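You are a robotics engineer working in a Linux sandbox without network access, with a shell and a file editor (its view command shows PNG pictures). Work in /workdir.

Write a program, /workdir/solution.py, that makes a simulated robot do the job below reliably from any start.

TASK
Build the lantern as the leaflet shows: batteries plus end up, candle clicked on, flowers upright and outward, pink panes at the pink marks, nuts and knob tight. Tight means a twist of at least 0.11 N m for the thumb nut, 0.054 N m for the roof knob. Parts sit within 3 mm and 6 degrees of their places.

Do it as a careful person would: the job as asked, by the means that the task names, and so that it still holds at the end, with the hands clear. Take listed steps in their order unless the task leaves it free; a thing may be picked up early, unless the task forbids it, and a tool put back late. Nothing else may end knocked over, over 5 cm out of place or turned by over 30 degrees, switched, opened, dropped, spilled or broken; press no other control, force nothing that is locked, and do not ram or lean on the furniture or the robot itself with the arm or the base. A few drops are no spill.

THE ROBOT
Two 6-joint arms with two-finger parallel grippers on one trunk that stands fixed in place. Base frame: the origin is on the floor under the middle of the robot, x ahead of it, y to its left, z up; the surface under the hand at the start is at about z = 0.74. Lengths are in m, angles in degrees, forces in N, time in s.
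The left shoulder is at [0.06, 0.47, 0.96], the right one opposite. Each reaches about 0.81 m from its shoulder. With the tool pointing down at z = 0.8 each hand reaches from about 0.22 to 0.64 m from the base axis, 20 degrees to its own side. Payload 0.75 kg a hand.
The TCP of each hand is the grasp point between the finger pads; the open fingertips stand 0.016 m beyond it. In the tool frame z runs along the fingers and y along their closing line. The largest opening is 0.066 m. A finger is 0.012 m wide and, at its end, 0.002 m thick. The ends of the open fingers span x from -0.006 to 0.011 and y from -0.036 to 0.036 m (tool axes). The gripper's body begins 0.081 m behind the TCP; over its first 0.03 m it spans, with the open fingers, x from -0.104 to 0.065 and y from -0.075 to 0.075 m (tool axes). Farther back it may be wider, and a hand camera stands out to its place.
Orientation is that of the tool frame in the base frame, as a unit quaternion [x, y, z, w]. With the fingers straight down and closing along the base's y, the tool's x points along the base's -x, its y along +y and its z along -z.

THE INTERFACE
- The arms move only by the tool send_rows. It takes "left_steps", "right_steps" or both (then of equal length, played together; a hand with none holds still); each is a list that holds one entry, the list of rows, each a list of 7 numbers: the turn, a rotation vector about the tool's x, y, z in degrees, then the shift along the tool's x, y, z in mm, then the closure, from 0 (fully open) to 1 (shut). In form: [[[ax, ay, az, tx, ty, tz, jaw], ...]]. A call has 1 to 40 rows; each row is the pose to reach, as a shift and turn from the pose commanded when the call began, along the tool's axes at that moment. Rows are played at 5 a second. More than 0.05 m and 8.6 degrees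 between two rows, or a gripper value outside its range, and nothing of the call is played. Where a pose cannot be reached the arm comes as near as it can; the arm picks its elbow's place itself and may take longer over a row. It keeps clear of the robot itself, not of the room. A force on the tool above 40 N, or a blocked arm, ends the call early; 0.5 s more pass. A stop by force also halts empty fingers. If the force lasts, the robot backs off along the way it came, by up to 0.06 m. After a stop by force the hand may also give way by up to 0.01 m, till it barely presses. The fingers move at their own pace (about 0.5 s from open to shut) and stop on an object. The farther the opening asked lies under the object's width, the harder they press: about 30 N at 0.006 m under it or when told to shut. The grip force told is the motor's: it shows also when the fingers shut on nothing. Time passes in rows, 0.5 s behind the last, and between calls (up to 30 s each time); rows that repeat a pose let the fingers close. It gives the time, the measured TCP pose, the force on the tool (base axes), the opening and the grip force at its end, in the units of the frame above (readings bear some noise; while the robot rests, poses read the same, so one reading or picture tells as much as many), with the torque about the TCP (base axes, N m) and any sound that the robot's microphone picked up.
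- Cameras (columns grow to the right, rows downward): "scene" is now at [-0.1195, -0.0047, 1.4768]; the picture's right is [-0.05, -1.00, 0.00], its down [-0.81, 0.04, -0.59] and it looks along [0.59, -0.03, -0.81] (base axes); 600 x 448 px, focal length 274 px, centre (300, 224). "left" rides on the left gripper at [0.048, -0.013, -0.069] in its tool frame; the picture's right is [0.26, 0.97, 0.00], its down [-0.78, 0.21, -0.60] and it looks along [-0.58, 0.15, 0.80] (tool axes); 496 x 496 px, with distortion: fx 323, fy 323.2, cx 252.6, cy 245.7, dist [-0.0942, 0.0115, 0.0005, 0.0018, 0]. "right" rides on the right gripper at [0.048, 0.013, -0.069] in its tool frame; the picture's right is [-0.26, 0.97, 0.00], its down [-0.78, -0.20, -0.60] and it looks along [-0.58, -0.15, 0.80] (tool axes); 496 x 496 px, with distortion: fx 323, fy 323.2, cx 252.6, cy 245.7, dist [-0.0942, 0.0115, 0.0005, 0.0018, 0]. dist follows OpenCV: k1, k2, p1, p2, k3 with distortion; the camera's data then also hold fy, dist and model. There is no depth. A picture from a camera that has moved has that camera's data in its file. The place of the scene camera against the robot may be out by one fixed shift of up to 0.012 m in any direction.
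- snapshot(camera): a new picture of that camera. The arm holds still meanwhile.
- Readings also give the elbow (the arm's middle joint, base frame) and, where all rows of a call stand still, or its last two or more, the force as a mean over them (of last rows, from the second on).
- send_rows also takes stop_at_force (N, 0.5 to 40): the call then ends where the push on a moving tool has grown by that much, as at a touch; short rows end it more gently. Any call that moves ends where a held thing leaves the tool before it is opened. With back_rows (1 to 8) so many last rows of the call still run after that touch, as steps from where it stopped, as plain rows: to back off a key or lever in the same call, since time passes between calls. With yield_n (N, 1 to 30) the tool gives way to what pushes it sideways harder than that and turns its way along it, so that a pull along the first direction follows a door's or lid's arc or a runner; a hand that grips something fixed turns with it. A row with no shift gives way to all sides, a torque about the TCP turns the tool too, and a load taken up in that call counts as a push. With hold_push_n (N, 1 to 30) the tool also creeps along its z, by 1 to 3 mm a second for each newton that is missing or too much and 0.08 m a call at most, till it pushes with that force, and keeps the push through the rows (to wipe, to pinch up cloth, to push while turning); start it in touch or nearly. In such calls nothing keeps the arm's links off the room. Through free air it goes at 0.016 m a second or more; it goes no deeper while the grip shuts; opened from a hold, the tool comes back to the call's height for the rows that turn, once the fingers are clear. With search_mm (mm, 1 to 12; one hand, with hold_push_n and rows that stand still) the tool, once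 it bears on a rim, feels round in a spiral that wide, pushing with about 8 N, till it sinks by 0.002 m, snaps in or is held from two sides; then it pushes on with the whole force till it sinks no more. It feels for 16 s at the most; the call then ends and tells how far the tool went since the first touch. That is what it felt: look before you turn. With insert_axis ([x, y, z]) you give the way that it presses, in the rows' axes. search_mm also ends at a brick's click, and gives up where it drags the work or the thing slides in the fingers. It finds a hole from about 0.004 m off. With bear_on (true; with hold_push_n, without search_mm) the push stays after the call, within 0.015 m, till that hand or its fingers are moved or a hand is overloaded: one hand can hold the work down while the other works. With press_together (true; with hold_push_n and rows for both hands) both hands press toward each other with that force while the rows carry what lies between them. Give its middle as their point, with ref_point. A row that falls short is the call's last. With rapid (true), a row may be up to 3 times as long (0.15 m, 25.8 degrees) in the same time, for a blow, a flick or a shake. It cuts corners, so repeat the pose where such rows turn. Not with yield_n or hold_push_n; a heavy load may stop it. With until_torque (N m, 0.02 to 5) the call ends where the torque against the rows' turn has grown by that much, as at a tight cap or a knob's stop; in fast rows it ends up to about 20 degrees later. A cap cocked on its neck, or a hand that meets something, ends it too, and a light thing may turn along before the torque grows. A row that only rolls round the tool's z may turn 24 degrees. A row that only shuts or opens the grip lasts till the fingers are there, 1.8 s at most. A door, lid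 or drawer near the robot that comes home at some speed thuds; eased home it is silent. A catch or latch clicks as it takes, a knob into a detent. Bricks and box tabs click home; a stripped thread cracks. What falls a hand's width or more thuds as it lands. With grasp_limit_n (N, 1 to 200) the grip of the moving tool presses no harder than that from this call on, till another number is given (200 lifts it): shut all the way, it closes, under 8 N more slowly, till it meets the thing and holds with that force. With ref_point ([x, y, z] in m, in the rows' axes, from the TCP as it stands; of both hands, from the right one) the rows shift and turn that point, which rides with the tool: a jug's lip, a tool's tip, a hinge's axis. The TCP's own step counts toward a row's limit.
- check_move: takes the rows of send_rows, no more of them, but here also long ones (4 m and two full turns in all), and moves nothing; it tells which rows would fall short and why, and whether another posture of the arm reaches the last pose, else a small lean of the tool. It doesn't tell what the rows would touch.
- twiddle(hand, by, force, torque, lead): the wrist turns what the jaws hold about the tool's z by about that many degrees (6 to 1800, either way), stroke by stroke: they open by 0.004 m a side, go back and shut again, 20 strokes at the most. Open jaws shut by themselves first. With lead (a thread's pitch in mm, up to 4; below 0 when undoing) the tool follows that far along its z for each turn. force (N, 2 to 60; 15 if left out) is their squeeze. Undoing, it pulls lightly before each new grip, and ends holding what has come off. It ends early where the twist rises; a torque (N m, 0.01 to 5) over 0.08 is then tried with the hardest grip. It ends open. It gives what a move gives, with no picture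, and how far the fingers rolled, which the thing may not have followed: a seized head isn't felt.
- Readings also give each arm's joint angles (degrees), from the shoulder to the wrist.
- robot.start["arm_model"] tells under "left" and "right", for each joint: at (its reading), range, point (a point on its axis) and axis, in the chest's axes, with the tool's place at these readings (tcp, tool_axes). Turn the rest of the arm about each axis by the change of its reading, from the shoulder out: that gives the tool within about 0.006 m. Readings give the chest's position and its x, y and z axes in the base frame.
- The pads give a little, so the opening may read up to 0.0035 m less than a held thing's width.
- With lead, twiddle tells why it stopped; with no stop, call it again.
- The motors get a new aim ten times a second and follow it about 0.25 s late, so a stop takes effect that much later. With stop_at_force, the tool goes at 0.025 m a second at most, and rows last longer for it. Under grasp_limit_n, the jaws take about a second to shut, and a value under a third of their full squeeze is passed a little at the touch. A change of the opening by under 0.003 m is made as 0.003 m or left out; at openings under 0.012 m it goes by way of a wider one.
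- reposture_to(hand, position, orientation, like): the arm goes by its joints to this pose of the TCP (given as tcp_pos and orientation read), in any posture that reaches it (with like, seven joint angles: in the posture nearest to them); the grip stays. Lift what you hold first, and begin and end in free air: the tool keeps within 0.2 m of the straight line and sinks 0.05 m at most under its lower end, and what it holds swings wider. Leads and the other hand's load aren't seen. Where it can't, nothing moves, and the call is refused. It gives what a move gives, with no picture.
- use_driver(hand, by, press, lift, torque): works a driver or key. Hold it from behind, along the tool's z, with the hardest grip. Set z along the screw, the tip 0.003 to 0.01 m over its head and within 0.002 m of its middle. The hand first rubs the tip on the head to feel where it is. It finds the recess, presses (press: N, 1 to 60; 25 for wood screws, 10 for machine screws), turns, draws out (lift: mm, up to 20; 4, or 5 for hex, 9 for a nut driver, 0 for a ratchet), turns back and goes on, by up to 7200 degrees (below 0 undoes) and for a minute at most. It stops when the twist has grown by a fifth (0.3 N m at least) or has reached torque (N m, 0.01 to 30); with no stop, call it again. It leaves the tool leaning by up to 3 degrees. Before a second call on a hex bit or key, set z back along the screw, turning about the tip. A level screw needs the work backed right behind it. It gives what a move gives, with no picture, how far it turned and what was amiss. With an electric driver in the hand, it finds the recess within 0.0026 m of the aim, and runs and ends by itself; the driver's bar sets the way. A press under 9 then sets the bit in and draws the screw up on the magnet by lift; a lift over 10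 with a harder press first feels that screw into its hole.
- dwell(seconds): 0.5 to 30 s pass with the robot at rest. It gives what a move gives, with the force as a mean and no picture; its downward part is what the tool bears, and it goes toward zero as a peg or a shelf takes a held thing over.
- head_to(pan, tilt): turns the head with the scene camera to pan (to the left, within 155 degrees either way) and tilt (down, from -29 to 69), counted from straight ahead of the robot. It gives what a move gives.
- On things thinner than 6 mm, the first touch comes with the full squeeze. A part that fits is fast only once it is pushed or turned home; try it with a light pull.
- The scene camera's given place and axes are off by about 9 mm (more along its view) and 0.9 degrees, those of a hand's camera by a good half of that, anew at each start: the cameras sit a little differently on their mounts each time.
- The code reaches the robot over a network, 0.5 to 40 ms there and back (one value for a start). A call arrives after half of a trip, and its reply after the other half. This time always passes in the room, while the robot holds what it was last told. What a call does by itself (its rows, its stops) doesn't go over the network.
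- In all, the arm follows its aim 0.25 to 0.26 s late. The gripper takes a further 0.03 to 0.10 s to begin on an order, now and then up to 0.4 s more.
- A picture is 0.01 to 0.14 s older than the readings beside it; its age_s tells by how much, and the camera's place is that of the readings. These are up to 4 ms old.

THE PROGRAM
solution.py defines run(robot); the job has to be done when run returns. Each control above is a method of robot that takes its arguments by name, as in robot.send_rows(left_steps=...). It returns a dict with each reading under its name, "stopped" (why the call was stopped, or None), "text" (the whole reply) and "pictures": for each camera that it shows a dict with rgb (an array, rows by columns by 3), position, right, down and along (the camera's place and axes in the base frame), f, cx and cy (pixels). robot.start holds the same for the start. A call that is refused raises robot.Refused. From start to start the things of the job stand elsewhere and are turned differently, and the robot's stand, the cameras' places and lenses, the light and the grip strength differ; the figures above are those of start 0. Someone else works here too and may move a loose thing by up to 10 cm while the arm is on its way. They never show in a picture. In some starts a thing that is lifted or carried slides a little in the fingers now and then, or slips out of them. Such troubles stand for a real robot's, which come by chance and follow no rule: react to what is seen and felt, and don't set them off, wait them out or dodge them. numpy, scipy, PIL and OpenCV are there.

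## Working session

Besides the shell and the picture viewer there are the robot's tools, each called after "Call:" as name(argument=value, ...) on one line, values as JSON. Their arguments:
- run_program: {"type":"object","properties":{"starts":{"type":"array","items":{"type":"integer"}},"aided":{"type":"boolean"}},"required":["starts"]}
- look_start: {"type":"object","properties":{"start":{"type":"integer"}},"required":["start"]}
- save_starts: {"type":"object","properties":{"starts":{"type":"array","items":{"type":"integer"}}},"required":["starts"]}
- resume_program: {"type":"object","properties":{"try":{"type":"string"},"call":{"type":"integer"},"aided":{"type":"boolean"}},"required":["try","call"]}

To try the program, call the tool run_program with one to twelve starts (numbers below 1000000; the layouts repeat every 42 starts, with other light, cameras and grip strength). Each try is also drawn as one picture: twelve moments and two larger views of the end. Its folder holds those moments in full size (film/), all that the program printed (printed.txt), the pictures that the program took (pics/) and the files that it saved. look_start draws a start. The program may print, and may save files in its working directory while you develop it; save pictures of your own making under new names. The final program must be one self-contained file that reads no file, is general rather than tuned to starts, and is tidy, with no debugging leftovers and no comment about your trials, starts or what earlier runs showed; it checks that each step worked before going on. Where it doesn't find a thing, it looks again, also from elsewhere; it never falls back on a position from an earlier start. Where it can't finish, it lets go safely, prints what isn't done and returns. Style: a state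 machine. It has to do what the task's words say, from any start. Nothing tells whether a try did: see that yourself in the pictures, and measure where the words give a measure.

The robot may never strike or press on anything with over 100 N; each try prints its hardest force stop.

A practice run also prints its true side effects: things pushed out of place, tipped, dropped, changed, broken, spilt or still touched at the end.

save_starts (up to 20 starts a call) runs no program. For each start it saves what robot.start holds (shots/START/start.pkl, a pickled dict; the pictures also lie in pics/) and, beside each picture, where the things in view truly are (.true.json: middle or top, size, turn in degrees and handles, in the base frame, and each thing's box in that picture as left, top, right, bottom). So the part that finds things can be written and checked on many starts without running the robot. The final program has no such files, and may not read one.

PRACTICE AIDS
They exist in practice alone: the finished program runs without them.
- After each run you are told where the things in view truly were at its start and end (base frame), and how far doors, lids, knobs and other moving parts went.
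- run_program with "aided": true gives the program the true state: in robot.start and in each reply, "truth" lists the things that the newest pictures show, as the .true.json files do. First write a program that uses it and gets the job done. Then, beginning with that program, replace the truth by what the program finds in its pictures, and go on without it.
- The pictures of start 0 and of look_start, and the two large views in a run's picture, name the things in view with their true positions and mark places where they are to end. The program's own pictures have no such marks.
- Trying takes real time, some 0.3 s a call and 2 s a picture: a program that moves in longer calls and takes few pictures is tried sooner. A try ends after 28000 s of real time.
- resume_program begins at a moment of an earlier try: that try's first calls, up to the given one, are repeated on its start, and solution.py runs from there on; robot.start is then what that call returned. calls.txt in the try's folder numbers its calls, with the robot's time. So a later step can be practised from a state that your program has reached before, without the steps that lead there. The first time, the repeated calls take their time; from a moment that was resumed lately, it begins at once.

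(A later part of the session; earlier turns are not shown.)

```bash
cd /workdir/src; cat s55_cell.py s57_eyes.py
```

```text
from s50_arm import *


# ---------------------------------------------------------------- the work cell: room to move, and looking

class Cell:
    """Both arms and all that is known to be around them."""

    def __init__(self, robot):
        self.robot, self.kit = robot, np.eye(4)
        self.arms = [Arm(robot, hand) for hand in HANDS]
        self.arms[0].partner, self.arms[1].partner = self.arms[::-1]
        self.racks, self.ground = (racks_shape(), np.eye(4)), (ground_shape(), np.eye(4))
        self.fixed, self.unknown = [self.racks, self.ground], []
        self.base = Part(BASE, np.eye(4))
        self.parts = [self.base] + racked_parts()
        self.parts += [Part(kind, None) for kind in (HOLDER, BATTERY, BATTERY, CANDLE, NUT, NUT, NUT, NUT, ROOF, KNOB)]
        self.random = np.random.default_rng(0)

    def lay_out(self, kit, leaflet):
        """Takes the kit's pose in the robot's frame, which also places the robot's own stand."""
        self.kit = kit
        for arm in self.arms:
            arm.cal = Calibration(arm.hand, kit)
        surroundings = Shape()
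        surroundings.solid(apply(inverse(kit), cuboid((-200, 175), (-700, 700), (700, 845))), 40)
        surroundings.solid(cuboid((-900, 500), (WALL - 300, WALL), (-200, 900)), 1e4)
        self.fixed += [(surroundings, np.eye(4))] + leaflet

    def expect_anything(self, anything):
        """While parts are being looked for, the hands keep over all that could stand on the table."""
        shape = Shape()
        shape.solid(cuboid((-300, 220), (-540, 500), (TABLE, 90)), 1e3)
        self.unknown = [(shape, np.eye(4))] * anything

    def loose(self, *kinds):
        return [part for part in self.parts if part.kind in kinds and not part.built]

    def lost(self):
        return [part for part in self.parts if part.pose is None]

    def snapshot(self, camera):
        return Picture(self.robot.snapshot(camera=camera)["pictures"][camera])

    def holder(self, part):
        return next((arm for arm in self.arms if part and arm.held is part), None)

    def things(self, without=()):
        """All that stands still."""
        held = [arm.held for arm in self.arms]
        return self.fixed + [(p.shape, p.pose) for p in self.parts if p.pose is not None and p not in held and p not in without]

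    def burden(self, arm, without=()):
        """A forearm, its gripper and what that holds, as things."""
        load = [(arm.held.shape, arm.tool @ arm.grip)] if arm.held and arm.held not in without else []
        return [(FOREARM_SHAPE, arm.cal.forearm(arm.q)), (arm.shape, arm.tool)] + load

    def room(self, arm, q, enough=25.0, reserved=()):
        """The clearance of the arm, with what it holds, in each of the postures."""
        other = arm.partner
        things, T = self.things() + self.burden(other) + self.unknown + list(reserved), arm.cal.tool(q)
        gap = np.minimum(clearance(arm.shape, T, things, enough), clearance(FOREARM_SHAPE, arm.cal.forearm(q), things, enough))
        if arm.held:
            gap = np.minimum(gap, clearance(arm.held.shape, T @ arm.grip, things, enough))
        return np.minimum.reduce([gap, self.elbow_room(arm, q, other.q), arm.cal.forearm(q)[..., 1, 3] - WALL - 100])

    def apart(self, arm, q):
        """The clearance between the arm in each of the postures and the other arm."""
        things = self.burden(arm.partner)
        return np.minimum.reduce([clearance(arm.shape, arm.cal.tool(q), things, 60.0), self.elbow_room(arm, q, arm.partner.q) + 15,
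                                  clearance(FOREARM_SHAPE, arm.cal.forearm(q), things, 60.0)])

    def elbow_room(self, arm, q, other_q):
        """The clearance between the two arms' links."""
        blend = np.array([[np.interp(t, range(4), row) for row in np.eye(4)] for t in np.r_[0.5, 0.75, np.linspace(1, 3, 9)]])
        mine, theirs = (blend @ a.cal.skeleton(np.atleast_2d(joints)) for a, joints in ((arm, q), (arm.partner, other_q)))
        return length(mine[:, :, None] - theirs[:, None]).min((1, 2)) - 85

    def escapes(self, arm, q, margin):
        """Ways out from a posture, as (corners, room at the end): none, and straight ones that get no tighter."""
        T, here = arm.cal.tool(q), self.room(arm, q[None], margin)[0]
        ways, back = [([], here)], -T[:3, 2]
        for direction in (UP, back, unit(UP + back), unit(back * (1, 1, 0.1))):
            line = arm.cal.joints(shifted(T, np.arange(10, 171, 10)[:, None] * direction))
            line = line[np.cumprod(joint_room(line) > -4 * DEG) > 0]
            room = self.room(arm, line, margin) if len(line) else np.zeros(0)
            room = room[np.cumprod(room > max(here - 1.5, min(here, 0.5))) > 0]
            free = [k for k in range(3, len(room)) if room[k] >= margin] or list(range(len(room)))[-1:]
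            ways += [(list(line[k % 3:k + 1:3]), room[k]) for k in free[:7:6]]
        return ways

    def route(self, arm, goal, margin=20.0):
        """The corners of a joint path to the goal that keeps clear of everything, or None."""
        start = arm.aim
        outs, ins = self.escapes(arm, start, margin), self.escapes(arm, goal, margin)
        if ins[0][1] < 0.5:
            return None

        def clear(out, vias, way_in):
            path = subdivide([([start] + out[0])[-1], *vias, ([goal] + way_in[0])[-1]], 10.0)
            T = arm.cal.tool(path)
            need = np.minimum(np.minimum(out[1] - 1 + 0.2 * travel(T, T[0]), way_in[1] - 1 + 0.2 * travel(T, T[-1])), margin)
            return all((self.room(arm, path[k::3], margin) >= need[k::3]).all() for k in range(min(3, len(path))))

        def corners(out, vias, way_in):
            return out[0] + vias + way_in[0][::-1] + [goal]

        def effort(option):
            steps = np.diff([start, *corners(*option)], axis=0) * (2, 2, 1.5, 0.6, 0.6, 0.4)
            return np.abs(steps).max(1).sum() - 0.03 * (option[0][1] + option[2][1])

        options = []
        for out, way_in, lift in itertools.product(outs, ins, (0, 12, 30)):
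            ends = ([start] + out[0])[-1], ([goal] + way_in[0])[-1]
            options.append((out, [q - (0, lift * DEG, 0, 0, 0, 0) for q in ends if lift], way_in))
        options.sort(key=effort)
        for _ in range(80):
            via = (start + goal) / 2 + self.random.normal((0, -20, 0, 0, 0, 0), (15, 15, 20, 30, 25, 40)) * DEG
            out, way_in = (ways[self.random.integers(len(ways))] for ways in (outs, ins))
            options.append((out, [np.clip(via, JOINT_LOW, JOINT_HIGH)], way_in))
        free = itertools.islice((corners(*option) for option in options if clear(*option)), 4)
        return next((way for way in free if arm.reaches(subdivide([start, *way], 25.0))), None)

    def try_going(self, arm, goal, margin=20.0):
        """Moves an arm to a posture round all that is in the way, if there is such a way; it goes slowly where room is scarce."""
        if arm.astray and self.room(arm, arm.q[None])[0] > 15:
            arm.repose(arm.q)
        corners = self.route(arm, goal, margin)
        if not corners:
            return False
        path = subdivide([arm.aim, *corners], 4.0)
        room = minimum_filter1d(np.repeat(self.room(arm, path[::3]), 3)[:len(path)], 9)
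        stopped = arm.sweep(path, np.clip(2 * room - 2, 6, 28.0 if arm.held else 40.0))
        if stopped:
            raise Trouble(f"the {arm.hand} arm was stopped: {stopped}")
        return True

    def go(self, arm, goal):
        """Moves an arm to a posture; the other one makes way if it must and can."""
        other = arm.partner
        if not other.held and not self.parked(other):
            if self.apart(arm, goal)[0] > 40 and self.try_going(arm, goal):
                return
            self.park(other)
        if not self.try_going(arm, goal) and not self.try_going(arm, goal, 9.0):
            raise Trouble(f"no free way for the {arm.hand} arm")

    def rest_posture(self, arm):
        return np.array([-8 if arm.hand == "left" else 8, -28, 105, 0, 75, 0]) * DEG

    def parked(self, arm):
        return np.abs(arm.aim - self.rest_posture(arm)).max() < 3 * DEG

    def park(self, arm):
        """Brings an arm to rest; one that finds no way out is first raised a little."""
        for margin, rise in ((20.0, 0), (6.0, 0), (6.0, 40)):
            if rise:
                arm.glide(shifted(arm.tool, rise * UP), 4.0, partly=True)
            if self.parked(arm) or self.try_going(arm, self.rest_posture(arm), margin):
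                return
        raise Trouble(f"the {arm.hand} arm cannot withdraw")
from s55_cell import *


# ---------------------------------------------------------------- looking with the hands' cameras

def base_doubt(shift, turn):
    """The covariance of the unknowns that comes from the base alone, for a move in mm and degrees."""
    return np.diag(np.r_[np.zeros(36), shift, shift, turn * DEG] ** 2)


class Eyes:
    """Takes pictures, and by them keeps both arms' calibration and the base's place up to date (a Kalman filter)."""

    def __init__(self, cell):
        self.cell = cell
        self.cov = np.diag(np.r_[Calibration.DOUBT, Calibration.DOUBT, 0, 0, 0] ** 2) + base_doubt(3, 1.5)
        self.looks = dict.fromkeys(HANDS, 0)
        self.mats = dict.fromkeys(HANDS, np.array([125.0, 135, 145]))

    def columns(self, arm):
        return slice(0, 18) if arm.hand == "left" else slice(18, 36)

    def disturb(self, shift=2.0):
        """The base lies loose on the mat, and may have been moved."""
        self.cov += base_doubt(shift, 0.5 * shift)

    def update(self, H, S, found, info):
        """Takes in a fit whose prior S came from the unknowns by H; without info only the estimate moves."""
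        gain = self.cov @ H.T @ np.linalg.inv(S)
        x = gain @ found
        if info is not None:
            self.cov = self.cov - gain @ (S - np.linalg.inv(np.linalg.inv(S) + info)) @ gain.T
            self.cov = (self.cov + self.cov.T) / 2
        for arm in self.cell.arms:
            arm.cal.adjust(x[self.columns(arm)])
        self.move_base(x[36:])

    def move_base(self, x):
        """Shifts the base and all that is built on it by x[:2], and turns it by x[2]."""
        move = nudged(self.cell.base.pose, np.r_[x[:2], 0, 0, 0, x[2]]) @ inverse(self.cell.base.pose)
        for part in self.cell.parts:
            if part.built:
                part.pose = move @ part.pose

    def see_fingers(self, arm, picture):
        """The fingers' edges tell where the camera sits on the tool."""
        H = np.zeros((6, 39))
        H[:, self.columns(arm)][:, 12:] = -lever(-arm.cal.mount[:3, 3])
        S = H @ self.cov @ H.T + spread(0.3, 0.02)
        match = Fit([(picture, arm.cal.mount, [])], [(finger_edges(arm.gap), np.eye(4))]).solve(np.eye(4), S)
        if match.share > 0.55:
            self.update(H, S, offset(match.pose, np.eye(4)), match.info)

    def match_landmark(self, arm, picture, landmark, cov):
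        """Fits "base", "racks" or the whole "kit" in the camera's frame; returns the match, and H and S for an update."""
        cell, C = self.cell, arm.cal.camera(arm.q)
        group = {"racks": [cell.racks], "base": [(p.shape, p.pose) for p in cell.parts if p.built and p.kind in (BASE, FRAME)],
                 "kit": [cell.racks] + [(p.shape, p.pose) for p in cell.parts if p.pose is not None and not cell.holder(p)]}[landmark]
        back = inverse(C)
        H = np.zeros((6, 39))
        H[:, self.columns(arm)] = -arm.cal.slopes(arm.q)
        if landmark == "base":
            H[:, 36:] = lever(C[:3, 3] - cell.base.pose[:3, 3])[:, [0, 1, 5]]
        H = turned(back[:3, :3]) @ H
        S = H @ cov @ H.T + spread(0.35, 0.09) * (25 if landmark == "kit" else 1)
        others = [t for t in cell.things() if t is not cell.ground and all(t[1] is not T for _, T in group)]
        others += [t for a in cell.arms for t in cell.burden(a)]
        fit = Fit([(picture, np.eye(4), [(s, back @ T) for s, T in others])], [(s, back @ T) for s, T in group])
        return fit.solve(np.eye(4), S, 12 if np.trace(S[:3, :3]) > 100 else 3), H, S

    def see_landmark(self, arm, picture, landmark, doubt=0.0, least=0.42):
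        """Fits a landmark, with a doubt added to that of the unknowns.

        Returns the share of edges found, or None if too few are in sight; from a share of least on, the fit is taken in.
        """
        cell, cov = self.cell, self.cov + doubt
        for rough in (True, False):
            match, H, S = self.match_landmark(arm, picture, landmark, cov)
            if match.count < (60 if np.trace(S[:3, :3]) < 100 else 200):
                return None
            if match.share < least:
                return match.share
            found, camera = offset(match.pose, np.eye(4)), arm.cal.camera(arm.q) @ inverse(match.pose)
            rough, base = rough and length(found[3:]) > DEG, cell.base.pose
            self.cov = cov
            self.update(H, S, found, None if rough else match.info)
            if not rough:
                picture.camera = cell.base.pose @ inverse(base) @ camera if landmark == "base" else camera
                return match.share

    def find_base(self, arm, picture):
        """Looks for a base that is not where it was, ever farther off and at ever greater turns; returns the share of edges found, or 0."""
        base, camera = self.cell.base, arm.cal.camera(arm.q)
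        before = base.pose
        for shift, turn in [(8, 0), (35, 0)] + [(20, sign * turn) for turn in (9, 18) for sign in (-1, 1)]:
            self.move_base(np.array([0, 0, turn * DEG]))
            match = self.match_landmark(arm, picture, "base", self.cov + base_doubt(shift, 3))[0]
            if match.count > 200 and match.share > 0.36:
                self.move_base(offset(camera @ match.pose @ inverse(camera) @ base.pose, base.pose)[[0, 1, 5]])
                share = self.see_landmark(arm, picture, "base", base_doubt(3, 1.5), 0.55) or 0
                if share > 0.55:
                    return share
            self.move_base(offset(before, base.pose)[[0, 1, 5]])
        return 0.0

    def look(self, arm, picture=None):
        """Takes a picture with an arm's camera and finds where it was taken from."""
        cell = self.cell
        picture = picture or cell.snapshot(arm.hand)
        if not arm.held and self.looks[arm.hand] < 5:
            self.see_fingers(arm, picture)
        columns = np.arange(39)[self.columns(arm)]
        self.cov[columns[6:12], columns[6:12]] += (0.008 * DEG) ** 2
        picture.camera = arm.cal.camera(arm.q)
        picture.hands = [t for a in cell.arms for t in cell.burden(a, cell.parts)]
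        shares = picture.shares
        if self.looks[arm.hand] < 3:
            shares["kit"] = self.see_landmark(arm, picture, "kit")
        if self.looks[arm.hand] or (shares["kit"] or 0) > 0.42:
            shares.update((landmark, self.see_landmark(arm, picture, landmark)) for landmark in ("racks", "base"))
        if (shares.get("base") or 1) < 0.42:
            shares["base"] = max(shares["base"], self.find_base(arm, picture))
        self.looks[arm.hand] += int((shares.get("base") or 0) > 0.5)
        picture.mat = self.see_mat(arm, picture)
        return picture

    def see_mat(self, arm, picture):
        """The colour of the bare mat, in this picture if it shows enough of it."""
        x, y = combinations(np.arange(MAT[0] + 15, MAT[1] - 10, 20), np.arange(MAT[2] + 15, MAT[3] - 10, 20))
        points = np.c_[x, y, 0 * x + 1]
        points = points[picture.shows(points, self.cell.things() + [t for arm in self.cell.arms for t in self.cell.burden(arm)], -0.5)]
        if len(points) > 40:
            self.mats[arm.hand] = np.median(picture.colours(points), axis=0)
        return self.mats[arm.hand]

    def viewpoints(self, arm, target, points, distances, elevation, avoid, seen_through, reserved):
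        """Free postures from which the camera, aimed at the target, sees most points, not along the lines to avoid."""
        cell = self.cell
        heading, dip, roll, distance = combinations(np.arange(0, 360, 20) * DEG, np.arange(10, 90, 12) * DEG,
                                                    np.arange(0, 360, 30) * DEG, distances)
        R = aimed(heading, np.pi / 2 - dip, roll)
        sight = R[..., 2]
        cameras = pose(target - distance[:, None] * sight, R @ rot_x(-14 * DEG))
        q = arm.cal.joints(cameras @ inverse(arm.cal.mount))
        cost = 2.5 * np.abs(dip - elevation * DEG) + 0.25 * np.abs(q - arm.aim).sum(1) + 0.002 * distance
        for line in avoid:
            cost += 3 * np.abs(sight @ unit(line)) ** 2
        order = np.flatnonzero(joint_room(q) > 3 * DEG)
        order = order[np.argsort(cost[order])]
        things, found = cell.things(seen_through) + cell.burden(arm.partner, seen_through), []
        for batch in np.array_split(order, len(order) // 40 + 1):
            if not len(batch) or len(found) > 100 or (len(found) > 5 and cost[batch[0]] > min(found)[0]):
                break
            for k in batch[cell.room(arm, q[batch], 22.0, reserved) >= 22]:
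                eye, Q = cameras[k, :3, 3], apply(inverse(cameras[k]), points)
                hidden = np.abs(Q[:, :2]).max(1) > 0.75 * Q[:, 2]
                for shape, T in things + [(arm.shape, arm.cal.tool(q[k])), (FOREARM_SHAPE, arm.cal.forearm(q[k]))]:
                    hidden |= shape.hides(apply(inverse(T), eye), apply(inverse(T), points - 2 * sight[k]))
                found.append((cost[k] + 8 * hidden.mean(), k))
        return [q[k] for _, k in sorted(found)]

    def watch(self, arm, target, points, elevation=30, avoid=(), seen_through=(), distances=(160, 210, 270), reserved=()):
        """Takes a picture of the points from a good place, if the hand is free and finds one."""
        if arm.held:
            return None
        arm.open_to(WIDEST)
        postures = self.viewpoints(arm, np.asarray(target, float), np.asarray(points, float), distances, elevation, avoid, seen_through, reserved)
        for q in postures[:2] + postures[2:20:4]:
            if self.cell.try_going(arm, q):
                return self.look(arm)
        return None

    def base_marks(self):
        return apply(self.cell.base.pose, np.vstack([square(0, 0, DECK + 1, 150, 150), ring(0, 0, DECK + 1, 70, 4)]))

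    def measure(self, part, pictures, prior, cov, keep=3):
        """Fits a part's pose to pictures."""
        others = [thing for thing in self.cell.things([part]) if thing is not self.cell.ground]
        slack = 0.3, 1 / length(np.ptp(part.shape.skin, axis=0))
        return Fit([(p, p.camera, others + p.hands) for p in pictures], [(part.shape, np.eye(4))], slack).solve(prior, cov, keep)
```

```bash
cd /workdir/src; cat s58_find.py
```

```text
from s57_eyes import *


# ---------------------------------------------------------------- finding loose parts

CELL = 4.0
LOOK_ALIKES = (ROOF,), (FRAME,), (CANDLE,), (POST,), (HOLDER,), (PANES[0],), (PANES[1],), (NUT, KNOB), (BATTERY,)


def clear_of(points, things):
    """Which of the points lie in none of the things."""
    free = np.ones(len(points), bool)
    for shape, T in things:
        local = apply(inverse(T), points)
        for planes, _, middle, radius in shape.solids:
            k = np.flatnonzero(length(local - middle) < radius)
            free[k] &= (local[k] @ planes[:, :3].T + planes[:, 3]).max(1) > 0
    return free


def find_kit(picture):
    """The kit's pose in the robot's frame, and whether the scene picture bears it out; the picture gets its pose in the kit's frame."""
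    group = [(racks_shape(), np.eye(4)), (BASE.shape, np.eye(4))] + [(part.shape, part.pose) for part in racked_parts()]
    fit = Fit([(picture, picture.told, [])], group)
    match = max((fit.solve(pose((x, y, MAT_HEIGHT)), spread((25, 25, 6), (0.7, 0.7, 1.5))) for x in (440, 520) for y in (-90, -10, 70)),
                key=lambda match: match.share)
    picture.camera = inverse(match.pose) @ picture.told
    return pose(np.r_[match.pose[:2, 3], MAT_HEIGHT], rot_z(rot_log(match.pose[:3, :3])[2])), match.share > 0.4


def find_leaflet(picture):
    """The leaflet as things to keep clear of: where the picture shows it, or else wherever it could stand."""
    shape = leaflet_shape()
    fit = Fit([(picture, picture.camera, [])], [(shape, np.eye(4))])
    match = max((fit.solve(pose((195, y, 0), rot_z(yaw * DEG)), spread((25, 35, 0.5), (0.1, 0.5, 5)), 6)
                 for y in (-50, 10, 70) for yaw in (-10, 10)), key=lambda match: match.share)
    note("leaflet", match.share, show(offset(match.pose, np.eye(4))))
    return [(shape, match.pose)] if match.share > 0.5 else [(shape, pose((165, y, 0))) for y in (-80, 80)]


class Sighting:
    """A guess at what lies somewhere and how, with the share of its edges and of its colours that the pictures bear out."""

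    def __init__(self, kind, prior, cov, cost):
        self.kind, self.prior, self.cov, self.cost = kind, prior, cov, cost
        self.pose, self.edges, self.colour, self.views, self.merit = prior, 0.0, 0.0, 0, -1.0

    def take(self, match, colour):
        self.pose, self.edges, self.colour, self.views = match.pose, match.share, colour, int((match.shares > 0.35).sum())
        self.merit = match.merit + 0.4 * colour - self.cost

    @property
    def likely(self):
        return self.edges > 0.42 and self.colour > 0.4 and self.edges + 0.4 * self.colour > 0.7


class Finder:
    """Finds loose parts: colours say where to look, and edges say what lies there and how."""

    def __init__(self, cell, eyes):
        self.cell, self.eyes = cell, eyes
        x, y = np.meshgrid(np.arange(-252, 210, CELL), np.arange(-500, 490, CELL), indexing="ij")
        self.grid, self.grid_size = np.c_[x.ravel(), y.ravel(), 0 * x.ravel()], x.shape

    def floor(self, points):
        """The height of what is under the points: table, mat, racks or the base's deck."""
        cell, z = self.cell, np.full(len(points), TABLE)
        for solids, T in ((cell.ground[0].solids + cell.racks[0].solids, np.eye(4)), (BASE.shape.solids[:1], cell.base.pose)):
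            local = apply(inverse(T), points)[:, :2]
            for _, skin, _, _ in solids:
                over = ((local > skin.min(0)[:2]) & (local < skin.max(0)[:2])).all(1)
                z[over] = np.maximum(z[over], skin[:, 2].max())
        return z

    def blur(self, values, sigma):
        return cv2.GaussianBlur(np.float32(values).reshape(self.grid_size), (0, 0), sigma / CELL).ravel()

    def spots(self, kind, pictures):
        """Places where the pictures show a part's colours and nothing known accounts for them, the best first."""
        size = min(np.ptp(kind.shape.skin, axis=0).min() / 2, 14.0)
        points = self.grid + (self.floor(self.grid) + max(size, 5.0))[:, None] * UP
        votes = np.array([np.max([likeness(rgb, p.mat, colour) * (1, 0.6)[n] for n, colour in enumerate(kind.colours) if colour != "amber"], 0)
                          * p.inside(apply(inverse(p.camera), points)) for p in pictures for rgb in [p.colours(points)]])
        k = np.flatnonzero(votes.max(0) > 0.35)
        things = self.cell.things()
        seen = np.array([p.shows(points[k], things, -2.5) for p in pictures])
        score = np.zeros(len(points))
        score[k] = (votes[:, k] * seen).sum(0) / (seen.sum(0) + 0.6)
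        score = self.blur(score ** 2, 0.55 * size + 1)
        found = []
        while score.max() > 0.04 and len(found) < 12:
            found.append((score.max(), points[score.argmax()]))
            score[length(points - found[-1][1]) < 0.7 * kind.radius + 8] = 0
        return found

    def guesses(self, kind, point):
        """The ways a part may rest near a point: flat, leaning on the mat's edge, or in its stand."""
        reach = 4.5 + 0.2 * kind.radius
        edges = [(np.pi, point[0] - MAT[0]), (0, MAT[1] - point[0]), (-np.pi / 2, point[1] - MAT[2]), (np.pi / 2, MAT[3] - point[1])]
        leaning = [(heading, lean * DEG) for heading, inside in edges if -kind.radius - 5 < inside < 8
                   for lean in ((7, 20, 33) if kind.radius > 20 else (20, 35, 50, 65))]
        for n, rest in enumerate(kind.rests):
            period = 360 // kind.turns if abs(rest[2, 2]) > 0.99 else 360
            yaws = np.arange(0, period, 30) * DEG if period > 30 else [0.0]
            for yaw, (heading, lean) in itertools.product(yaws, [(0, 0)] + leaning * (n == 0)):
                R = rot_z(heading) @ rot_y(lean) @ rot_z(yaw - heading) @ rest
                skin = (kind.shape.skin - kind.middle) @ R.T + point * (1, 1, 0)
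                highest = (self.floor(skin) - skin[:, 2]).max()
                J, tilt = lever(-R @ kind.middle), 6 if lean else 0.8
                cov = J @ spread((reach, reach, 2.5 if lean else 0.6), (tilt, tilt, 10 if len(yaws) > 1 else 0.1)) @ J.T
                for z in {round(highest, 1), round(highest if lean else self.floor(point[None])[0] - skin[:, 2].min(), 1)}:
                    yield Sighting(kind, pose(np.r_[point[:2], z] - R @ kind.middle, R), cov, 0.03 * (lean > 0) + 0.02 * (n > 0))
        for part in racked_parts():
            if part.kind is kind and length((part.middle - point)[:2]) < 50:
                yield Sighting(kind, part.pose, spread((1.5, 4, 0.5), (0.5, 2, 1)), -0.02)

    def painted(self, kind, T, views):
        """The share of a part's visible surface that has its colour; small areas of another colour count more."""
        right, whole = np.zeros((2, len(kind.colours)))
        for picture, camera, others in views:
            eye = apply(inverse(T), camera[:3, 3])
            for colour, middles, areas in kind.shape.patches:
                sight, n = unit(eye - middles), kind.colours.index(colour)
                weight = np.sum(areas * sight, 1) * (np.sum(unit(areas) * sight, 1) > 0.25) * ~kind.shape.hides(eye, middles + 0.5 * sight)
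                points = apply(T, middles[weight > 0])
                weight = weight[weight > 0] * picture.shows(points, others)
                right[n] += weight @ likeness(picture.colours(points), picture.mat, colour)
                whole[n] += weight.sum()
        return (right / np.maximum(whole, 1)) @ whole ** 0.3 / max((whole ** 0.3).sum(), 1)

    def views(self, point, radius, pictures, without):
        """The pieces of the three pictures that show a place best, with the things that may stand in the way."""
        around = point + cuboid(*[(-1, 0, 1)] * 3) * (radius + 12)
        core = point + cuboid((-1, 0, 1), (-1, 0, 1), (0, 1)) * 0.4 * radius
        things = [thing for thing in self.cell.things(without) if thing is not self.cell.ground]
        merits = [p.shows(core, things).mean() ** 2 / length(p.camera[:3, 3] - point) for p in pictures]
        views = []
        for k in np.argsort(merits)[::-1][:3]:
            if merits[k] > 3e-4:
                piece, eye = pictures[k].cut(around), pictures[k].camera[:3, 3]
                near = [(shape, T) for shape, T in things + piece.hands
                        if shape.hides(apply(inverse(T), eye), apply(inverse(T), around), -0.5 * radius - 5).any()]
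                piece.hands = []
                views.append((piece, piece.camera, near))
        return views

    def identify(self, kinds, point, pictures, without=(), hints=()):
        """The best sighting of one of the kinds near a point, or None if no picture shows the place."""
        views, sightings = self.views(point, max(kind.radius for kind in kinds), pictures, without), []
        for kind in kinds if views else ():
            fit = Fit(views, [(kind.shape, np.eye(4))], (0.7, 0.01))
            guesses = [hint for hint in hints if hint.kind is kind] + list(self.guesses(kind, point))
            for guess in guesses:
                match = fit.rough(guess.prior, guess.cov, 1, 600)
                guess.take(match, self.painted(kind, match.pose, views) if match.share > 0.25 else 0.0)
            for guess in sorted(guesses, key=lambda guess: -guess.merit)[:4]:
                match = fit.finish(guess.pose, guess.prior, guess.cov)
                guess.take(match, self.painted(kind, match.pose, views))
                sightings.append(guess)
        note("  seen", point.round(), [(s.kind.name[-4:], int(100 * s.edges), int(100 * s.colour), s.views, int(angle_between(s.pose[:3, 2], UP) / DEG)) for s in sorted(sightings, key=lambda s: -s.merit)[:4]])
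        return max(sightings, key=lambda sighting: sighting.merit, default=None)

    def detect(self, pictures, fresh):
        """Gives a pose to each lost part that two pictures show; returns places in the fresh ones that need a closer look."""
        cell, unsure = self.cell, []
        for group in LOOK_ALIKES:
            lost = [part for part in cell.lost() if part.kind in group]
            for score, point in self.spots(group[0], pictures)[:len(lost) + 7] if lost else ():
                things = cell.things()
                if lost and any(p.shows(point[None] + 2 * UP, things, 0.0)[0] for p in fresh):
                    best = self.identify(group, point, pictures)
                    part = best and best.likely and next((part for part in lost if part.kind is best.kind), None)
                    if part and best.views > 1:
                        part.pose = best.pose
                        lost.remove(part)
                    elif part or (best and best.colour > 0.65 and score > 0.12):
                        unsure.append((score + bool(part), point, group))
        return [point for _, point, group in sorted(unsure, key=lambda entry: -entry[0]) if any(part.kind in group for part in cell.lost())]

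    def watch(self, target, points, elevation, avoid, **options):
        """A picture by the arm on the target's side or else by the other one, or None."""
        cell = self.cell
        for arm in cell.arms[::1 if target[1] + cell.kit[1, 3] > 0 else -1]:
            if not arm.held:
                cell.park(arm.partner)
            picture = self.eyes.watch(arm, target, points, elevation, avoid, **options)
            if picture:
                return picture.cut()
        return None

    def close_looks(self, target, points, elevations, seen_through=()):
        """Pictures of some points from nearby, each from another side."""
        pictures = []
        for elevation in elevations:
            picture = self.watch(target, points, elevation, [target - p.camera[:3, 3] for p in pictures], seen_through=seen_through)
            pictures += [picture] * bool(picture)
        return pictures

    def search(self, wanted, near=None, pictures=()):
        """Looks over the table, first round the point near, until the wanted parts are all found or nothing is left unseen."""
        cell, pictures, examined, done = self.cell, list(pictures), [], 0
        points = self.grid + (self.floor(self.grid) + 6)[:, None] * UP
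        need = (clear_of(points, cell.things()) & (np.abs(points[:, 1]) < 450) & (points[:, 0] < 180)).astype(float)
        if near is not None:
            need *= 1 + 30 * np.exp(-(length((points - near)[:, :2]) / 120) ** 2)
        counted = 0
        for n in range(26):
            for picture in pictures[counted:]:
                need[picture.shows(points, cell.things())] *= 0.25
            counted, target = len(pictures), points[self.blur(need, 55).argmax()]
            weight = need * (length(points - target) < 150)
            marks = points[cell.random.choice(len(points), 50, p=weight / weight.sum())]
            picture = self.watch(target, marks, (78, 58)[n % 2], [], distances=(270, 320))
            pictures += [picture] * bool(picture)
            need[length(points - target) < 50] *= 0.5
            if n % 2 and (near is not None or n > 4) and len(pictures) > done:
                unsure, done = self.detect(pictures, pictures[done:]), len(pictures)
                for point in [point for point in unsure if all(length(point - old) > 15 for old in examined)][:2]:
                    examined.append(point)
                    pictures += self.close_looks(point, point + ring(0, 0, 2, 14, 8), (60, 45))
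                if len(pictures) > done:
                    self.detect(pictures, pictures[done:])
                    done = len(pictures)
                if all(part.pose is not None for part in wanted):
                    break
        note("  searched", n + 1, len(pictures), [part.kind.name for part in cell.lost()])

    def inspect(self, part):
        """Looks at a loose part from two sides and finds its pose anew; if it is not there, it counts as lost."""
        kind, point = part.kind, part.middle
        group = next(group for group in LOOK_ALIKES if kind in group)
        marks = apply(part.pose, kind.shape.skin[::len(kind.shape.skin) // 24 + 1])
        pictures = self.close_looks(point, marks[marks[:, 2] > point[2] - 0.5 * kind.radius], (55, 40), [part])
        J = lever(part.pose[:3, 3] - point)
        best = self.identify(group, point, pictures, [part], [Sighting(kind, part.pose, J @ spread(2, 4) @ J.T, 0.04)])
        part.pose = None
        if best and best.likely and self.cell.loose(best.kind):
            (part if best.kind is kind else self.cell.loose(best.kind)[0]).pose = best.pose
        return pictures

    def check_seat(self, part, goal, over):
        """The pose of a part that should be at most over above its seat, or None if it is not to be seen there."""
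        cell, kind = self.cell, part.kind
        part.pose = shifted(goal.pose, over * UP)
        pictures = [self.eyes.look(arm) for arm in cell.arms if not cell.parked(arm)]
        marks = apply(part.pose, kind.shape.skin[::len(kind.shape.skin) // 40 + 1])
        marks = marks[marks[:, 2] >= np.percentile(marks[:, 2], 65)]
        for closer in (False, True):
            if closer:
                pictures = self.close_looks(marks.mean(0), np.vstack([marks, self.eyes.base_marks()]), (40, 25), [part])
            matches = [self.eyes.measure(part, pictures, shifted(goal.pose, h * UP), spread((1, 1, 3), 2), 5)
                       for h in ({0, over, over + 9, over + 18} if closer else {over})] if pictures else []
            match = max(matches, key=lambda match: match.merit, default=None)
            note("  seat", match and (match.shares, show(offset(match.pose, goal.pose))))
            if match and (match.share > 0.35 if closer else (match.shares > 0.45).sum() > 1
                          and length(offset(match.pose, goal.pose)[:3] - over * UP) < 1.8):
                return match.pose
        return None
```

```bash
cd /workdir/src; cat s60_plan.py
```

```text
from s58_find import *


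# ---------------------------------------------------------------- choosing grips

NEVER = 1e3


class Stance:
    """How an arm holds a part at one place: the poses, and the way in and out for the open hand."""

    def __init__(self, arm, part_pose, tool, width, opening, way, cost):
        self.arm, self.part_pose, self.tool, self.width = arm, part_pose, tool, width
        self.opening, self.way, self.cost = opening, way, cost


class Stroke:
    """A grip on a round part and the angles about the upright between which the arm can swing it, clockwise."""

    def __init__(self, arm, grip, width, first, angle, cost):
        self.arm, self.grip, self.width, self.first, self.angle, self.cost = arm, grip, width, first, angle, cost

    def tools(self, centre, start=0.0, end=1.0, sink=0.0):
        """The tool's poses, about 7.5 degrees apart, along a share of the stroke."""
        share = np.linspace(0, 1, int(abs(end - start) * self.angle / (7.4 * DEG)) + 2)
        angles = self.first - (start + (end - start) * share) * self.angle
        return pose(centre - sink * share[:, None] * UP, rot_z(angles)) @ self.grip

    def postures(self, *way):
        return self.arm.cal.joints(self.tools(*way))


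def reach_cost(q):
    room = joint_room(q)
    return np.where(room > 0, 5 * np.exp(-np.maximum(room, 0) / (3 * DEG)) + np.exp(-np.maximum(room, 0) / (12 * DEG)), NEVER)


def gap_cost(gap, least):
    return np.where(gap > least, 3 * np.exp(-np.maximum(gap - least, 0) / 4), NEVER)


class Planner:
    """Finds a chain of grips that brings a part to its place, by hand-overs or set-downs if need be."""

    def __init__(self, cell):
        self.cell = cell

    def stances(self, arm, part, places, tools, widths, rise, play, askew=False):
        """For each grip the best stance with the part at one of the places, or None.

        The hand must be able to rise by rise with the part, and to come and go opened by play; its tips may brush the ground.
        If the places are askew, the part lies as it was seen until the fingers turn it.
        """
        things = [(thing[0], shifted(thing[1], -2 * UP)) if thing is self.cell.ground else thing for thing in self.cell.things([part])]
        around, itself = things + [(part.shape, part.pose)] * askew, [(part.shape, np.eye(4))]
        best = [None] * len(tools)
        for width in np.unique(widths):
            g, v = combinations(np.flatnonzero(widths == width), range(len(places)))
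            T = places[v] @ tools[g]
            heights = np.linspace(0, rise, int(rise / 30) + 2)
            cost = np.max([reach_cost(arm.cal.joints(shifted(T, h * UP))) for h in (0, rise)], 0)
            g, v, T, cost = (a[cost < NEVER] for a in (g, v, T, cost))
            opening = min(WIDEST, width + play)
            hand, gap = gripper_shape(arm.hand, opening), np.full(len(T), 14.0)
            gap = np.minimum(gap, clearance(FOREARM_SHAPE, arm.cal.forearm(arm.cal.joints(T)), things, 22.0) - 8) if len(T) else gap
            for shape, h in [(hand, 0)] + [(gripper_shape(arm.hand, width), h) for h in heights[1:]]:
                k = np.flatnonzero(gap > 0)
                if len(k):
                    gap[k] = np.minimum(gap[k], clearance(shape, shifted(T[k], h * UP), things if h else around, 14.0) + (h > 0))
            g, v, T, cost, gap = (a[gap > 0] for a in (g, v, T, cost, gap))
            if not len(T):
                continue
            upward = unit(UP - T[:, 2, 1:2] * T[:, :3, 1])
            for way in (-T[:, :3, 2], unit(upward - T[:, :3, 2]), upward):
                free = gap
                for d in (12, 25, 45):
                    free = np.minimum(free, clearance(hand, shifted(T, d * way), around, 14.0) + 0.05 * d)
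                free = np.where(clearance(hand, inverse(places[v]) @ shifted(T, 45 * way), itself, 8.0) < 2, -1, free)
                total = np.maximum(cost, reach_cost(arm.cal.joints(shifted(T, 45 * way)))) + gap_cost(free, 0.5) + 1.5 * askew
                for k in np.flatnonzero(total < NEVER):
                    if best[g[k]] is None or total[k] < best[g[k]].cost - 0.05:
                        best[g[k]] = Stance(arm, places[v[k]], T[k], width, opening, way[k], total[k])
        return best

    def ranked(self, part, places, rise, play, askew=False):
        """(arm, number of the grip, stance) for all grips that serve at one of the places, best first."""
        kind, found = part.kind, []
        for arm in [arm for arm in self.cell.arms if arm.held in (None, part)]:
            for g, stance in enumerate(self.stances(arm, part, places, kind.tools, kind.widths, rise, play, askew)):
                if stance:
                    stance.cost += kind.costs[g] / 2
                    found.append((arm, g, stance))
        return sorted(found, key=lambda entry: entry[2].cost)

    def takes(self, part, lift=30.0):
        """The ranked grips on a part where it lies; failing easy ones, also those that turn or tip a light part into line."""
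        kind, T = part.kind, part.pose
        found = self.ranked(part, kind.variants(T), lift, 14)
        if kind in (BATTERY, HOLDER, NUT, KNOB) and not (found and found[0][2].cost < 4):
            if kind is HOLDER or abs(T[2, 2]) < 0.5:
                places = [kind.variants(about(part.middle, rot_z(a * DEG)) @ T) for a in (-24, -12, 12, 24)]
            else:
                pinch = (25 + 17 * T[2, 2] if kind is BATTERY else 10) * UP
                places = [kind.variants(T) @ about(pinch, rot_x(a * DEG)) for a in (-12, 12)]
            found += self.ranked(part, np.vstack(places), lift, 20, True)
        return sorted(found, key=lambda entry: entry[2].cost)

    def effort(self, part):
        """The cost of the easiest grip on a part where it lies."""
        return min([stance.cost for _, _, stance in self.takes(part)[:1]] + [30])

    def errands(self, part):
        """What has to be done first if posts or a pane bar the way to a part.

        Posts are stood aside. A pane stands only in its slot, so the other hand keeps it while the part itself is moved.
        """
        cell, everything = self.cell, self.cell.parts
        near = sorted((p for p in cell.loose(POST, *PANES) if p.pose is not None), key=lambda p: length(p.middle - part.middle))[:2]
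        least, blockers, taker = self.effort(part), [], None
        for group in [[p] for p in near] + [near] * all(p.kind is POST for p in near):
            if least > 6 and group:
                cell.parts = [p for p in everything if p not in group]
                takes, cell.parts = self.takes(part), everything
                if takes and takes[0][2].cost + 2.5 * len(group) < least:
                    least, blockers, taker = takes[0][2].cost + 2.5 * len(group), group, takes[0][0]
        if all(p.kind is POST for p in blockers):
            return [Errand(post) for post in blockers]
        pane = blockers[0]
        stand = Part(STAND, pose((*min(STANDS, key=lambda stand: length(pane.middle[:2] - stand)), 0)))
        return [Errand(pane, taker.partner), Errand(part), Goal(pane.kind, stand, np.eye(4), 16, hover=28, part=pane)]

    def meeting(self, part, giver, held, width, taker, g):
        """Where and how the taker can get grip g on a part that the giver holds by the tool pose held."""
        kind = part.kind
        wanted = kind.variants(np.eye(4)) @ kind.tools[g]
        opening = min(WIDEST, kind.widths[g] + 16)
        mine, theirs = gripper_shape(giver.hand, min(WIDEST, width + 12)), gripper_shape(taker.hand, opening)
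        giving = [(gripper_shape(giver.hand, width), held), (mine, held), (mine, held @ pose((0, 0, -15)))]
        gap = np.min([clearance(gripper_shape(taker.hand, kind.widths[g]), wanted, giving, 12.0)]
                     + [clearance(theirs, wanted @ pose((0, 0, -d)), giving[:1], 12.0) for d in (0, 10, 25)], 0)
        best = None, NEVER
        for k in np.argsort(-gap, kind="stable")[:6]:
            if gap[k] < 3:
                break
            heading, pitch, roll, x, y = combinations(np.arange(-100, 101, 20) * DEG, np.arange(10, 111, 20) * DEG,
                                                      np.arange(0, 360, 30) * DEG, (400, 470), (-120, 0, 120))
            toward = -1 if giver.hand == "left" else 1
            T = inverse(self.cell.kit) @ pose(np.c_[x, y, 1060 + 0 * x], aimed(toward * 70 * DEG + heading, pitch, roll))
            place = T @ inverse(held)
            q_giver, q_taker = giver.cal.joints(T), taker.cal.joints(place @ wanted[k])
            cost = (gap_cost(gap[k], 3) + reach_cost(q_giver) + reach_cost(q_taker) + 0.5 * (1 - place[:, 2, 2])
                    + reach_cost(taker.cal.joints(place @ wanted[k] @ pose((0, 0, -50))))
                    + reach_cost(giver.cal.joints(T @ pose((0, 0, -50)))))
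            for n in np.argsort(cost)[:8]:
                if cost[n] < best[1] and self.cell.elbow_room(giver, q_giver[n], q_taker[n])[0] > 15:
                    things = self.cell.things([part])
                    if min(clearance(shape, at, things)[0] for shape, at in
                           ((mine, T[n]), (theirs, place[n] @ wanted[k]), (part.shape, place[n]))) > 22:
                        tool = place[n] @ wanted[k]
                        best = (q_giver[n], Stance(taker, place[n], tool, kind.widths[g], opening, -tool[:3, 2], cost[n])), cost[n]
        return best

    def free_spots(self, part):
        """Poses in which the part can stand on the mat with the most room around it; tall parts and low ones are kept apart."""
        cell = self.cell
        x, y = combinations(np.arange(MAT[0] + 30, MAT[1] - 20, 15), np.arange(MAT[2] + 40, MAT[3] - 30, 15))
        spots = pose(np.c_[x, y, 0 * x])
        shunned = [cell.base] + cell.loose(HOLDER, BATTERY, CANDLE) if part.kind is POST else cell.loose(POST, *PANES)
        apart = np.min([np.hypot(x - p.middle[0], y - p.middle[1]) for p in shunned if p.pose is not None] + [0 * x + 220], 0)
        room = clearance(part.shape, spots, [thing for thing in cell.things([part]) if thing is not cell.ground], 45.0)
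        merit = np.where(room > 8, 0.6 * room + 0.22 * apart - 0.04 * np.abs(y + cell.kit[1, 3]), -NEVER)
        chosen = []
        while len(chosen) < 5 and merit.max() > -NEVER:
            chosen.append(spots[merit.argmax()])
            merit[length(spots[:, :3, 3] - chosen[-1][:3, 3]) < 60] = -NEVER
        return chosen

    def resting_places(self, part):
        """Poses in which a part can be left: a pane in a free stand, anything else on the mat, upright ones first."""
        panes = [p for p in self.cell.loose(*PANES) if p.pose is not None and p is not part]
        for stand in STANDS if part.kind in PANES else ():
            if all(length(pane.middle[:2] - stand) > 20 for pane in panes):
                yield pose((*stand, 0))
        for R, spot, yaw in itertools.product(part.kind.rests or [np.eye(3)], self.free_spots(part), np.arange(8) * np.pi / 4):
            T = spot @ pose(R=rot_z(yaw) @ R) @ pose(-part.kind.middle)
            yield shifted(T, -apply(T, part.shape.skin)[:, 2].min() * UP)

    def put_away(self, arm):
        """An easy stance that rests the held part."""
        part, best = arm.held, None
        for T in self.resting_places(part):
            stance = self.stances(arm, part, part.kind.variants(T), inverse(arm.grip)[None], np.array([arm.width]), 30, 10)[0]
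            if stance and (not best or stance.cost < best.cost - 0.5):
                best = stance
            if best and best.cost < 2:
                break
        if not best:
            raise Trouble(f"found no place to put the {part.kind.name} down")
        return best

    def strokes(self, arm, part, centre):
        """For each grip from above, the widest turn that the arm can give a round part at centre; best first."""
        kind, n, step, found = part.kind, 48, 7.5 * DEG, []
        things = self.cell.things([part])
        for tool, width in zip(kind.tools, kind.widths):
            pitch = angle_between(tool[:3, 2], -UP)
            T = pose(centre, rot_z(np.arange(n) * step)) @ tool
            q = arm.cal.joints(T)
            room = np.minimum(joint_room(q), joint_room(arm.cal.joints(shifted(T, 14 * UP))))
            k = np.flatnonzero(room > 3 * DEG)
            if pitch > 65 * DEG or not len(k):
                continue
            free = np.zeros(n, bool)
            free[k] = np.minimum(clearance(gripper_shape(arm.hand, width + 11), T[k], things, 5.0) + 8,
                                 clearance(FOREARM_SHAPE, arm.cal.forearm(q[k]), things, 12.0)) > 9
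            joined = free & np.roll(free, -1) & (np.abs(q - np.roll(q, -1, 0)).max(1) < 20 * DEG)
            runs = [next((m for m in range(20) if not joined[(first + m) % n]), 20) for first in range(n)]
            first = max(range(n), key=lambda i: (runs[i], room[np.arange(i, i + runs[i] + 1) % n].min()))
            if runs[first] > 4:
                found.append(Stroke(arm, tool, width, (first + runs[first]) * step, runs[first] * step, 20 / runs[first] + 0.5 * pitch))
        return sorted(found, key=lambda stroke: stroke.cost)

    def first_step(self, part, goal, lift):
        """The next move of the cheapest chain for a part: (name of the state, what it needs)."""
        kind = part.kind
        ends = self.ranked(part, goal.places, goal.rise, goal.play)
        while goal.drops[1:] and not (ends and ends[0][2].cost < 3.5):
            goal.drops = goal.drops[1:]
            ends = self.ranked(part, goal.places, goal.rise, goal.play)
        for _, _, stance in ends:
            stance.cost += goal.doubt(stance)
        ends.sort(key=lambda end: end[2].cost)
        holder = self.cell.holder(part)
        if holder:
            held = inverse(holder.grip)
            direct = self.stances(holder, part, goal.places, held[None], np.array([holder.width]), goal.rise, goal.play)[0]
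            if direct:
                direct.cost += goal.doubt(direct)
            begins = [(holder, held, holder.width, 0.0, direct, None)]
        else:
            direct = {(arm, g): stance for arm, g, stance in ends}
            begins = [(arm, kind.tools[g], kind.widths[g], stance.cost, direct.get((arm, g)), stance)
                      for arm, g, stance in self.takes(part, lift)]
        best = min([(cost + end.cost, ("place", end), pick) for _, _, _, cost, end, pick in begins if end],
                   key=lambda chain: chain[0], default=(NEVER, None, None))
        for extra, step in ((4, self.by_hand_over), (5, self.by_set_down), (9, self.by_two_hand_overs)):
            if best[0] > extra + (4 if holder else 1) and begins and ends:
                chains = [(cost + extra, *rest) for cost, *rest in step(part, begins, ends, best[0] - extra)]
                best = min([best] + chains, key=lambda chain: chain[0])
        if best[1] is None:
            raise Trouble(f"found no way to bring the {kind.name} to its place")
        self.chain = best
        return best[1] if holder else ("pick", best[2])

    def errand_step(self, errand):
        """The next move for a part that is to go aside or to be kept."""
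        part, holder = errand.part, self.cell.holder(errand.part)
        if errand.done or (holder and holder is errand.keeper):
            return "advance", None
        if holder and not errand.keeper:
            return "set_down", self.put_away(holder)
        if holder:
            ends = [(errand.keeper, g, Stance(*[None] * 6, cost)) for g, cost in enumerate(part.kind.costs)]
            chains = self.by_hand_over(part, [(holder, inverse(holder.grip), holder.width, 0.0, None, None)], ends, NEVER)
            moves = [move for _, move, _ in sorted(chains, key=lambda chain: chain[0])]
        else:
            moves = [("pick", stance) for _, _, stance in self.takes(part)]
        if not moves:
            raise Trouble(f"found no way to move the {part.kind.name} aside")
        return moves[0]

    def by_hand_over(self, part, begins, ends, bound):
        pairs = [(begin[3] + end[2].cost, begin, end) for begin in begins for end in ends if begin[0] is not end[0]]
        pairs.sort(key=lambda pair: pair[0] - 0.02 * min(60, length(apply(pair[1][1], PAD) - apply(part.kind.tools[pair[2][1]], PAD)))
                   - angle_between(pair[1][1][:3, 2], part.kind.tools[pair[2][1]][:3, 2]) / 2)
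        found = 0
        for cost, (giver, held, width, _, _, pick), (taker, g, _) in pairs[:300]:
            if cost < bound and found < 6:
                meeting, more = self.meeting(part, giver, held, width, taker, g)
                if meeting:
                    found += 1
                    yield cost + more, ("hand_over", meeting), pick

    def by_two_hand_overs(self, part, begins, ends, bound):
        kind = part.kind
        for giver, held, width, cost, _, pick in begins[:3]:
            taker = giver.partner
            for g in np.argsort(kind.tools[:, :3, 2] @ held[:3, 2] - 0.01 * length(kind.tools[:, :3, 3] - held[:3, 3]))[:40:4]:
                meeting, more = self.meeting(part, giver, held, width, taker, g)
                if meeting:
                    onward = self.by_hand_over(part, [(taker, kind.tools[g], kind.widths[g], cost + more, None, None)], ends, bound)
                    for total, _, _ in itertools.islice(onward, 1):
                        yield total, ("hand_over", meeting), pick
                        return

    def by_set_down(self, part, begins, ends, bound):
        kind = part.kind
        if kind in (POST, BATTERY, FRAME, *PANES):
            return
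        for spot in self.free_spots(part):
            places, onward, there = kind.variants(spot), NEVER, []
            for arm in self.cell.arms:
                grips = [(g, end) for owner, g, end in ends if owner is arm][:12]
                mine = [begin for begin in begins if begin[0] is arm][:12]
                if grips:
                    index = [g for g, _ in grips]
                    again = self.stances(arm, part, places, kind.tools[index], kind.widths[index], 30, 14)
                    onward = min([onward] + [stance.cost + end.cost for stance, (_, end) in zip(again, grips) if stance])
                if mine:
                    there += zip(mine, self.stances(arm, part, places, *(np.array([begin[n] for begin in mine]) for n in (1, 2)), 30, 10))
            for begin, stance in there:
                if stance and onward < bound:
                    yield begin[3] + stance.cost + onward, ("set_down", stance), begin[5]


class Goal:
    """Where any part of a kind, or a certain part, belongs against a parent.

    It meets the mouth of its seat depth above that pose. It is let go, with the fingers opened by play,
    at the lowest of the heights drops that the hand can come down to.
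    """

    def __init__(self, kind, parent, relative, depth, drops=(0.0,), play=8.0, hover=12.0, part=None):
        self.kind, self.parent, self.relative, self.part = kind, parent, relative, part
        self.depth, self.drops, self.play, self.hover = depth, drops, play, hover
        self.failed, self.detours = [], 0

    def doubt(self, stance):
        """The extra cost of a stance that is much like those in which the part would not go in."""
        return sum(4 * np.exp(-(length(offset(stance.tool, tool)[3:]) / (15 * DEG)) ** 2) for tool in self.failed)

    @property
    def drop(self):
        return self.drops[0]

    @property
    def rise(self):
        return self.depth - self.drop + self.hover

    @property
    def pose(self):
        T = self.parent.pose @ self.relative
        return pose(T[:3, 3], turn_onto(T[:3, 2], UP) @ T[:3, :3])

    @property
    def places(self):
        return self.kind.variants(shifted(self.pose, self.drop * UP))


class Errand:
    """A part that must make way: it is to be stood aside or, if an arm is named, to be kept in that hand."""

    def __init__(self, part, keeper=None):
        self.part, self.kind, self.keeper, self.done = part, part.kind, keeper, False
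```

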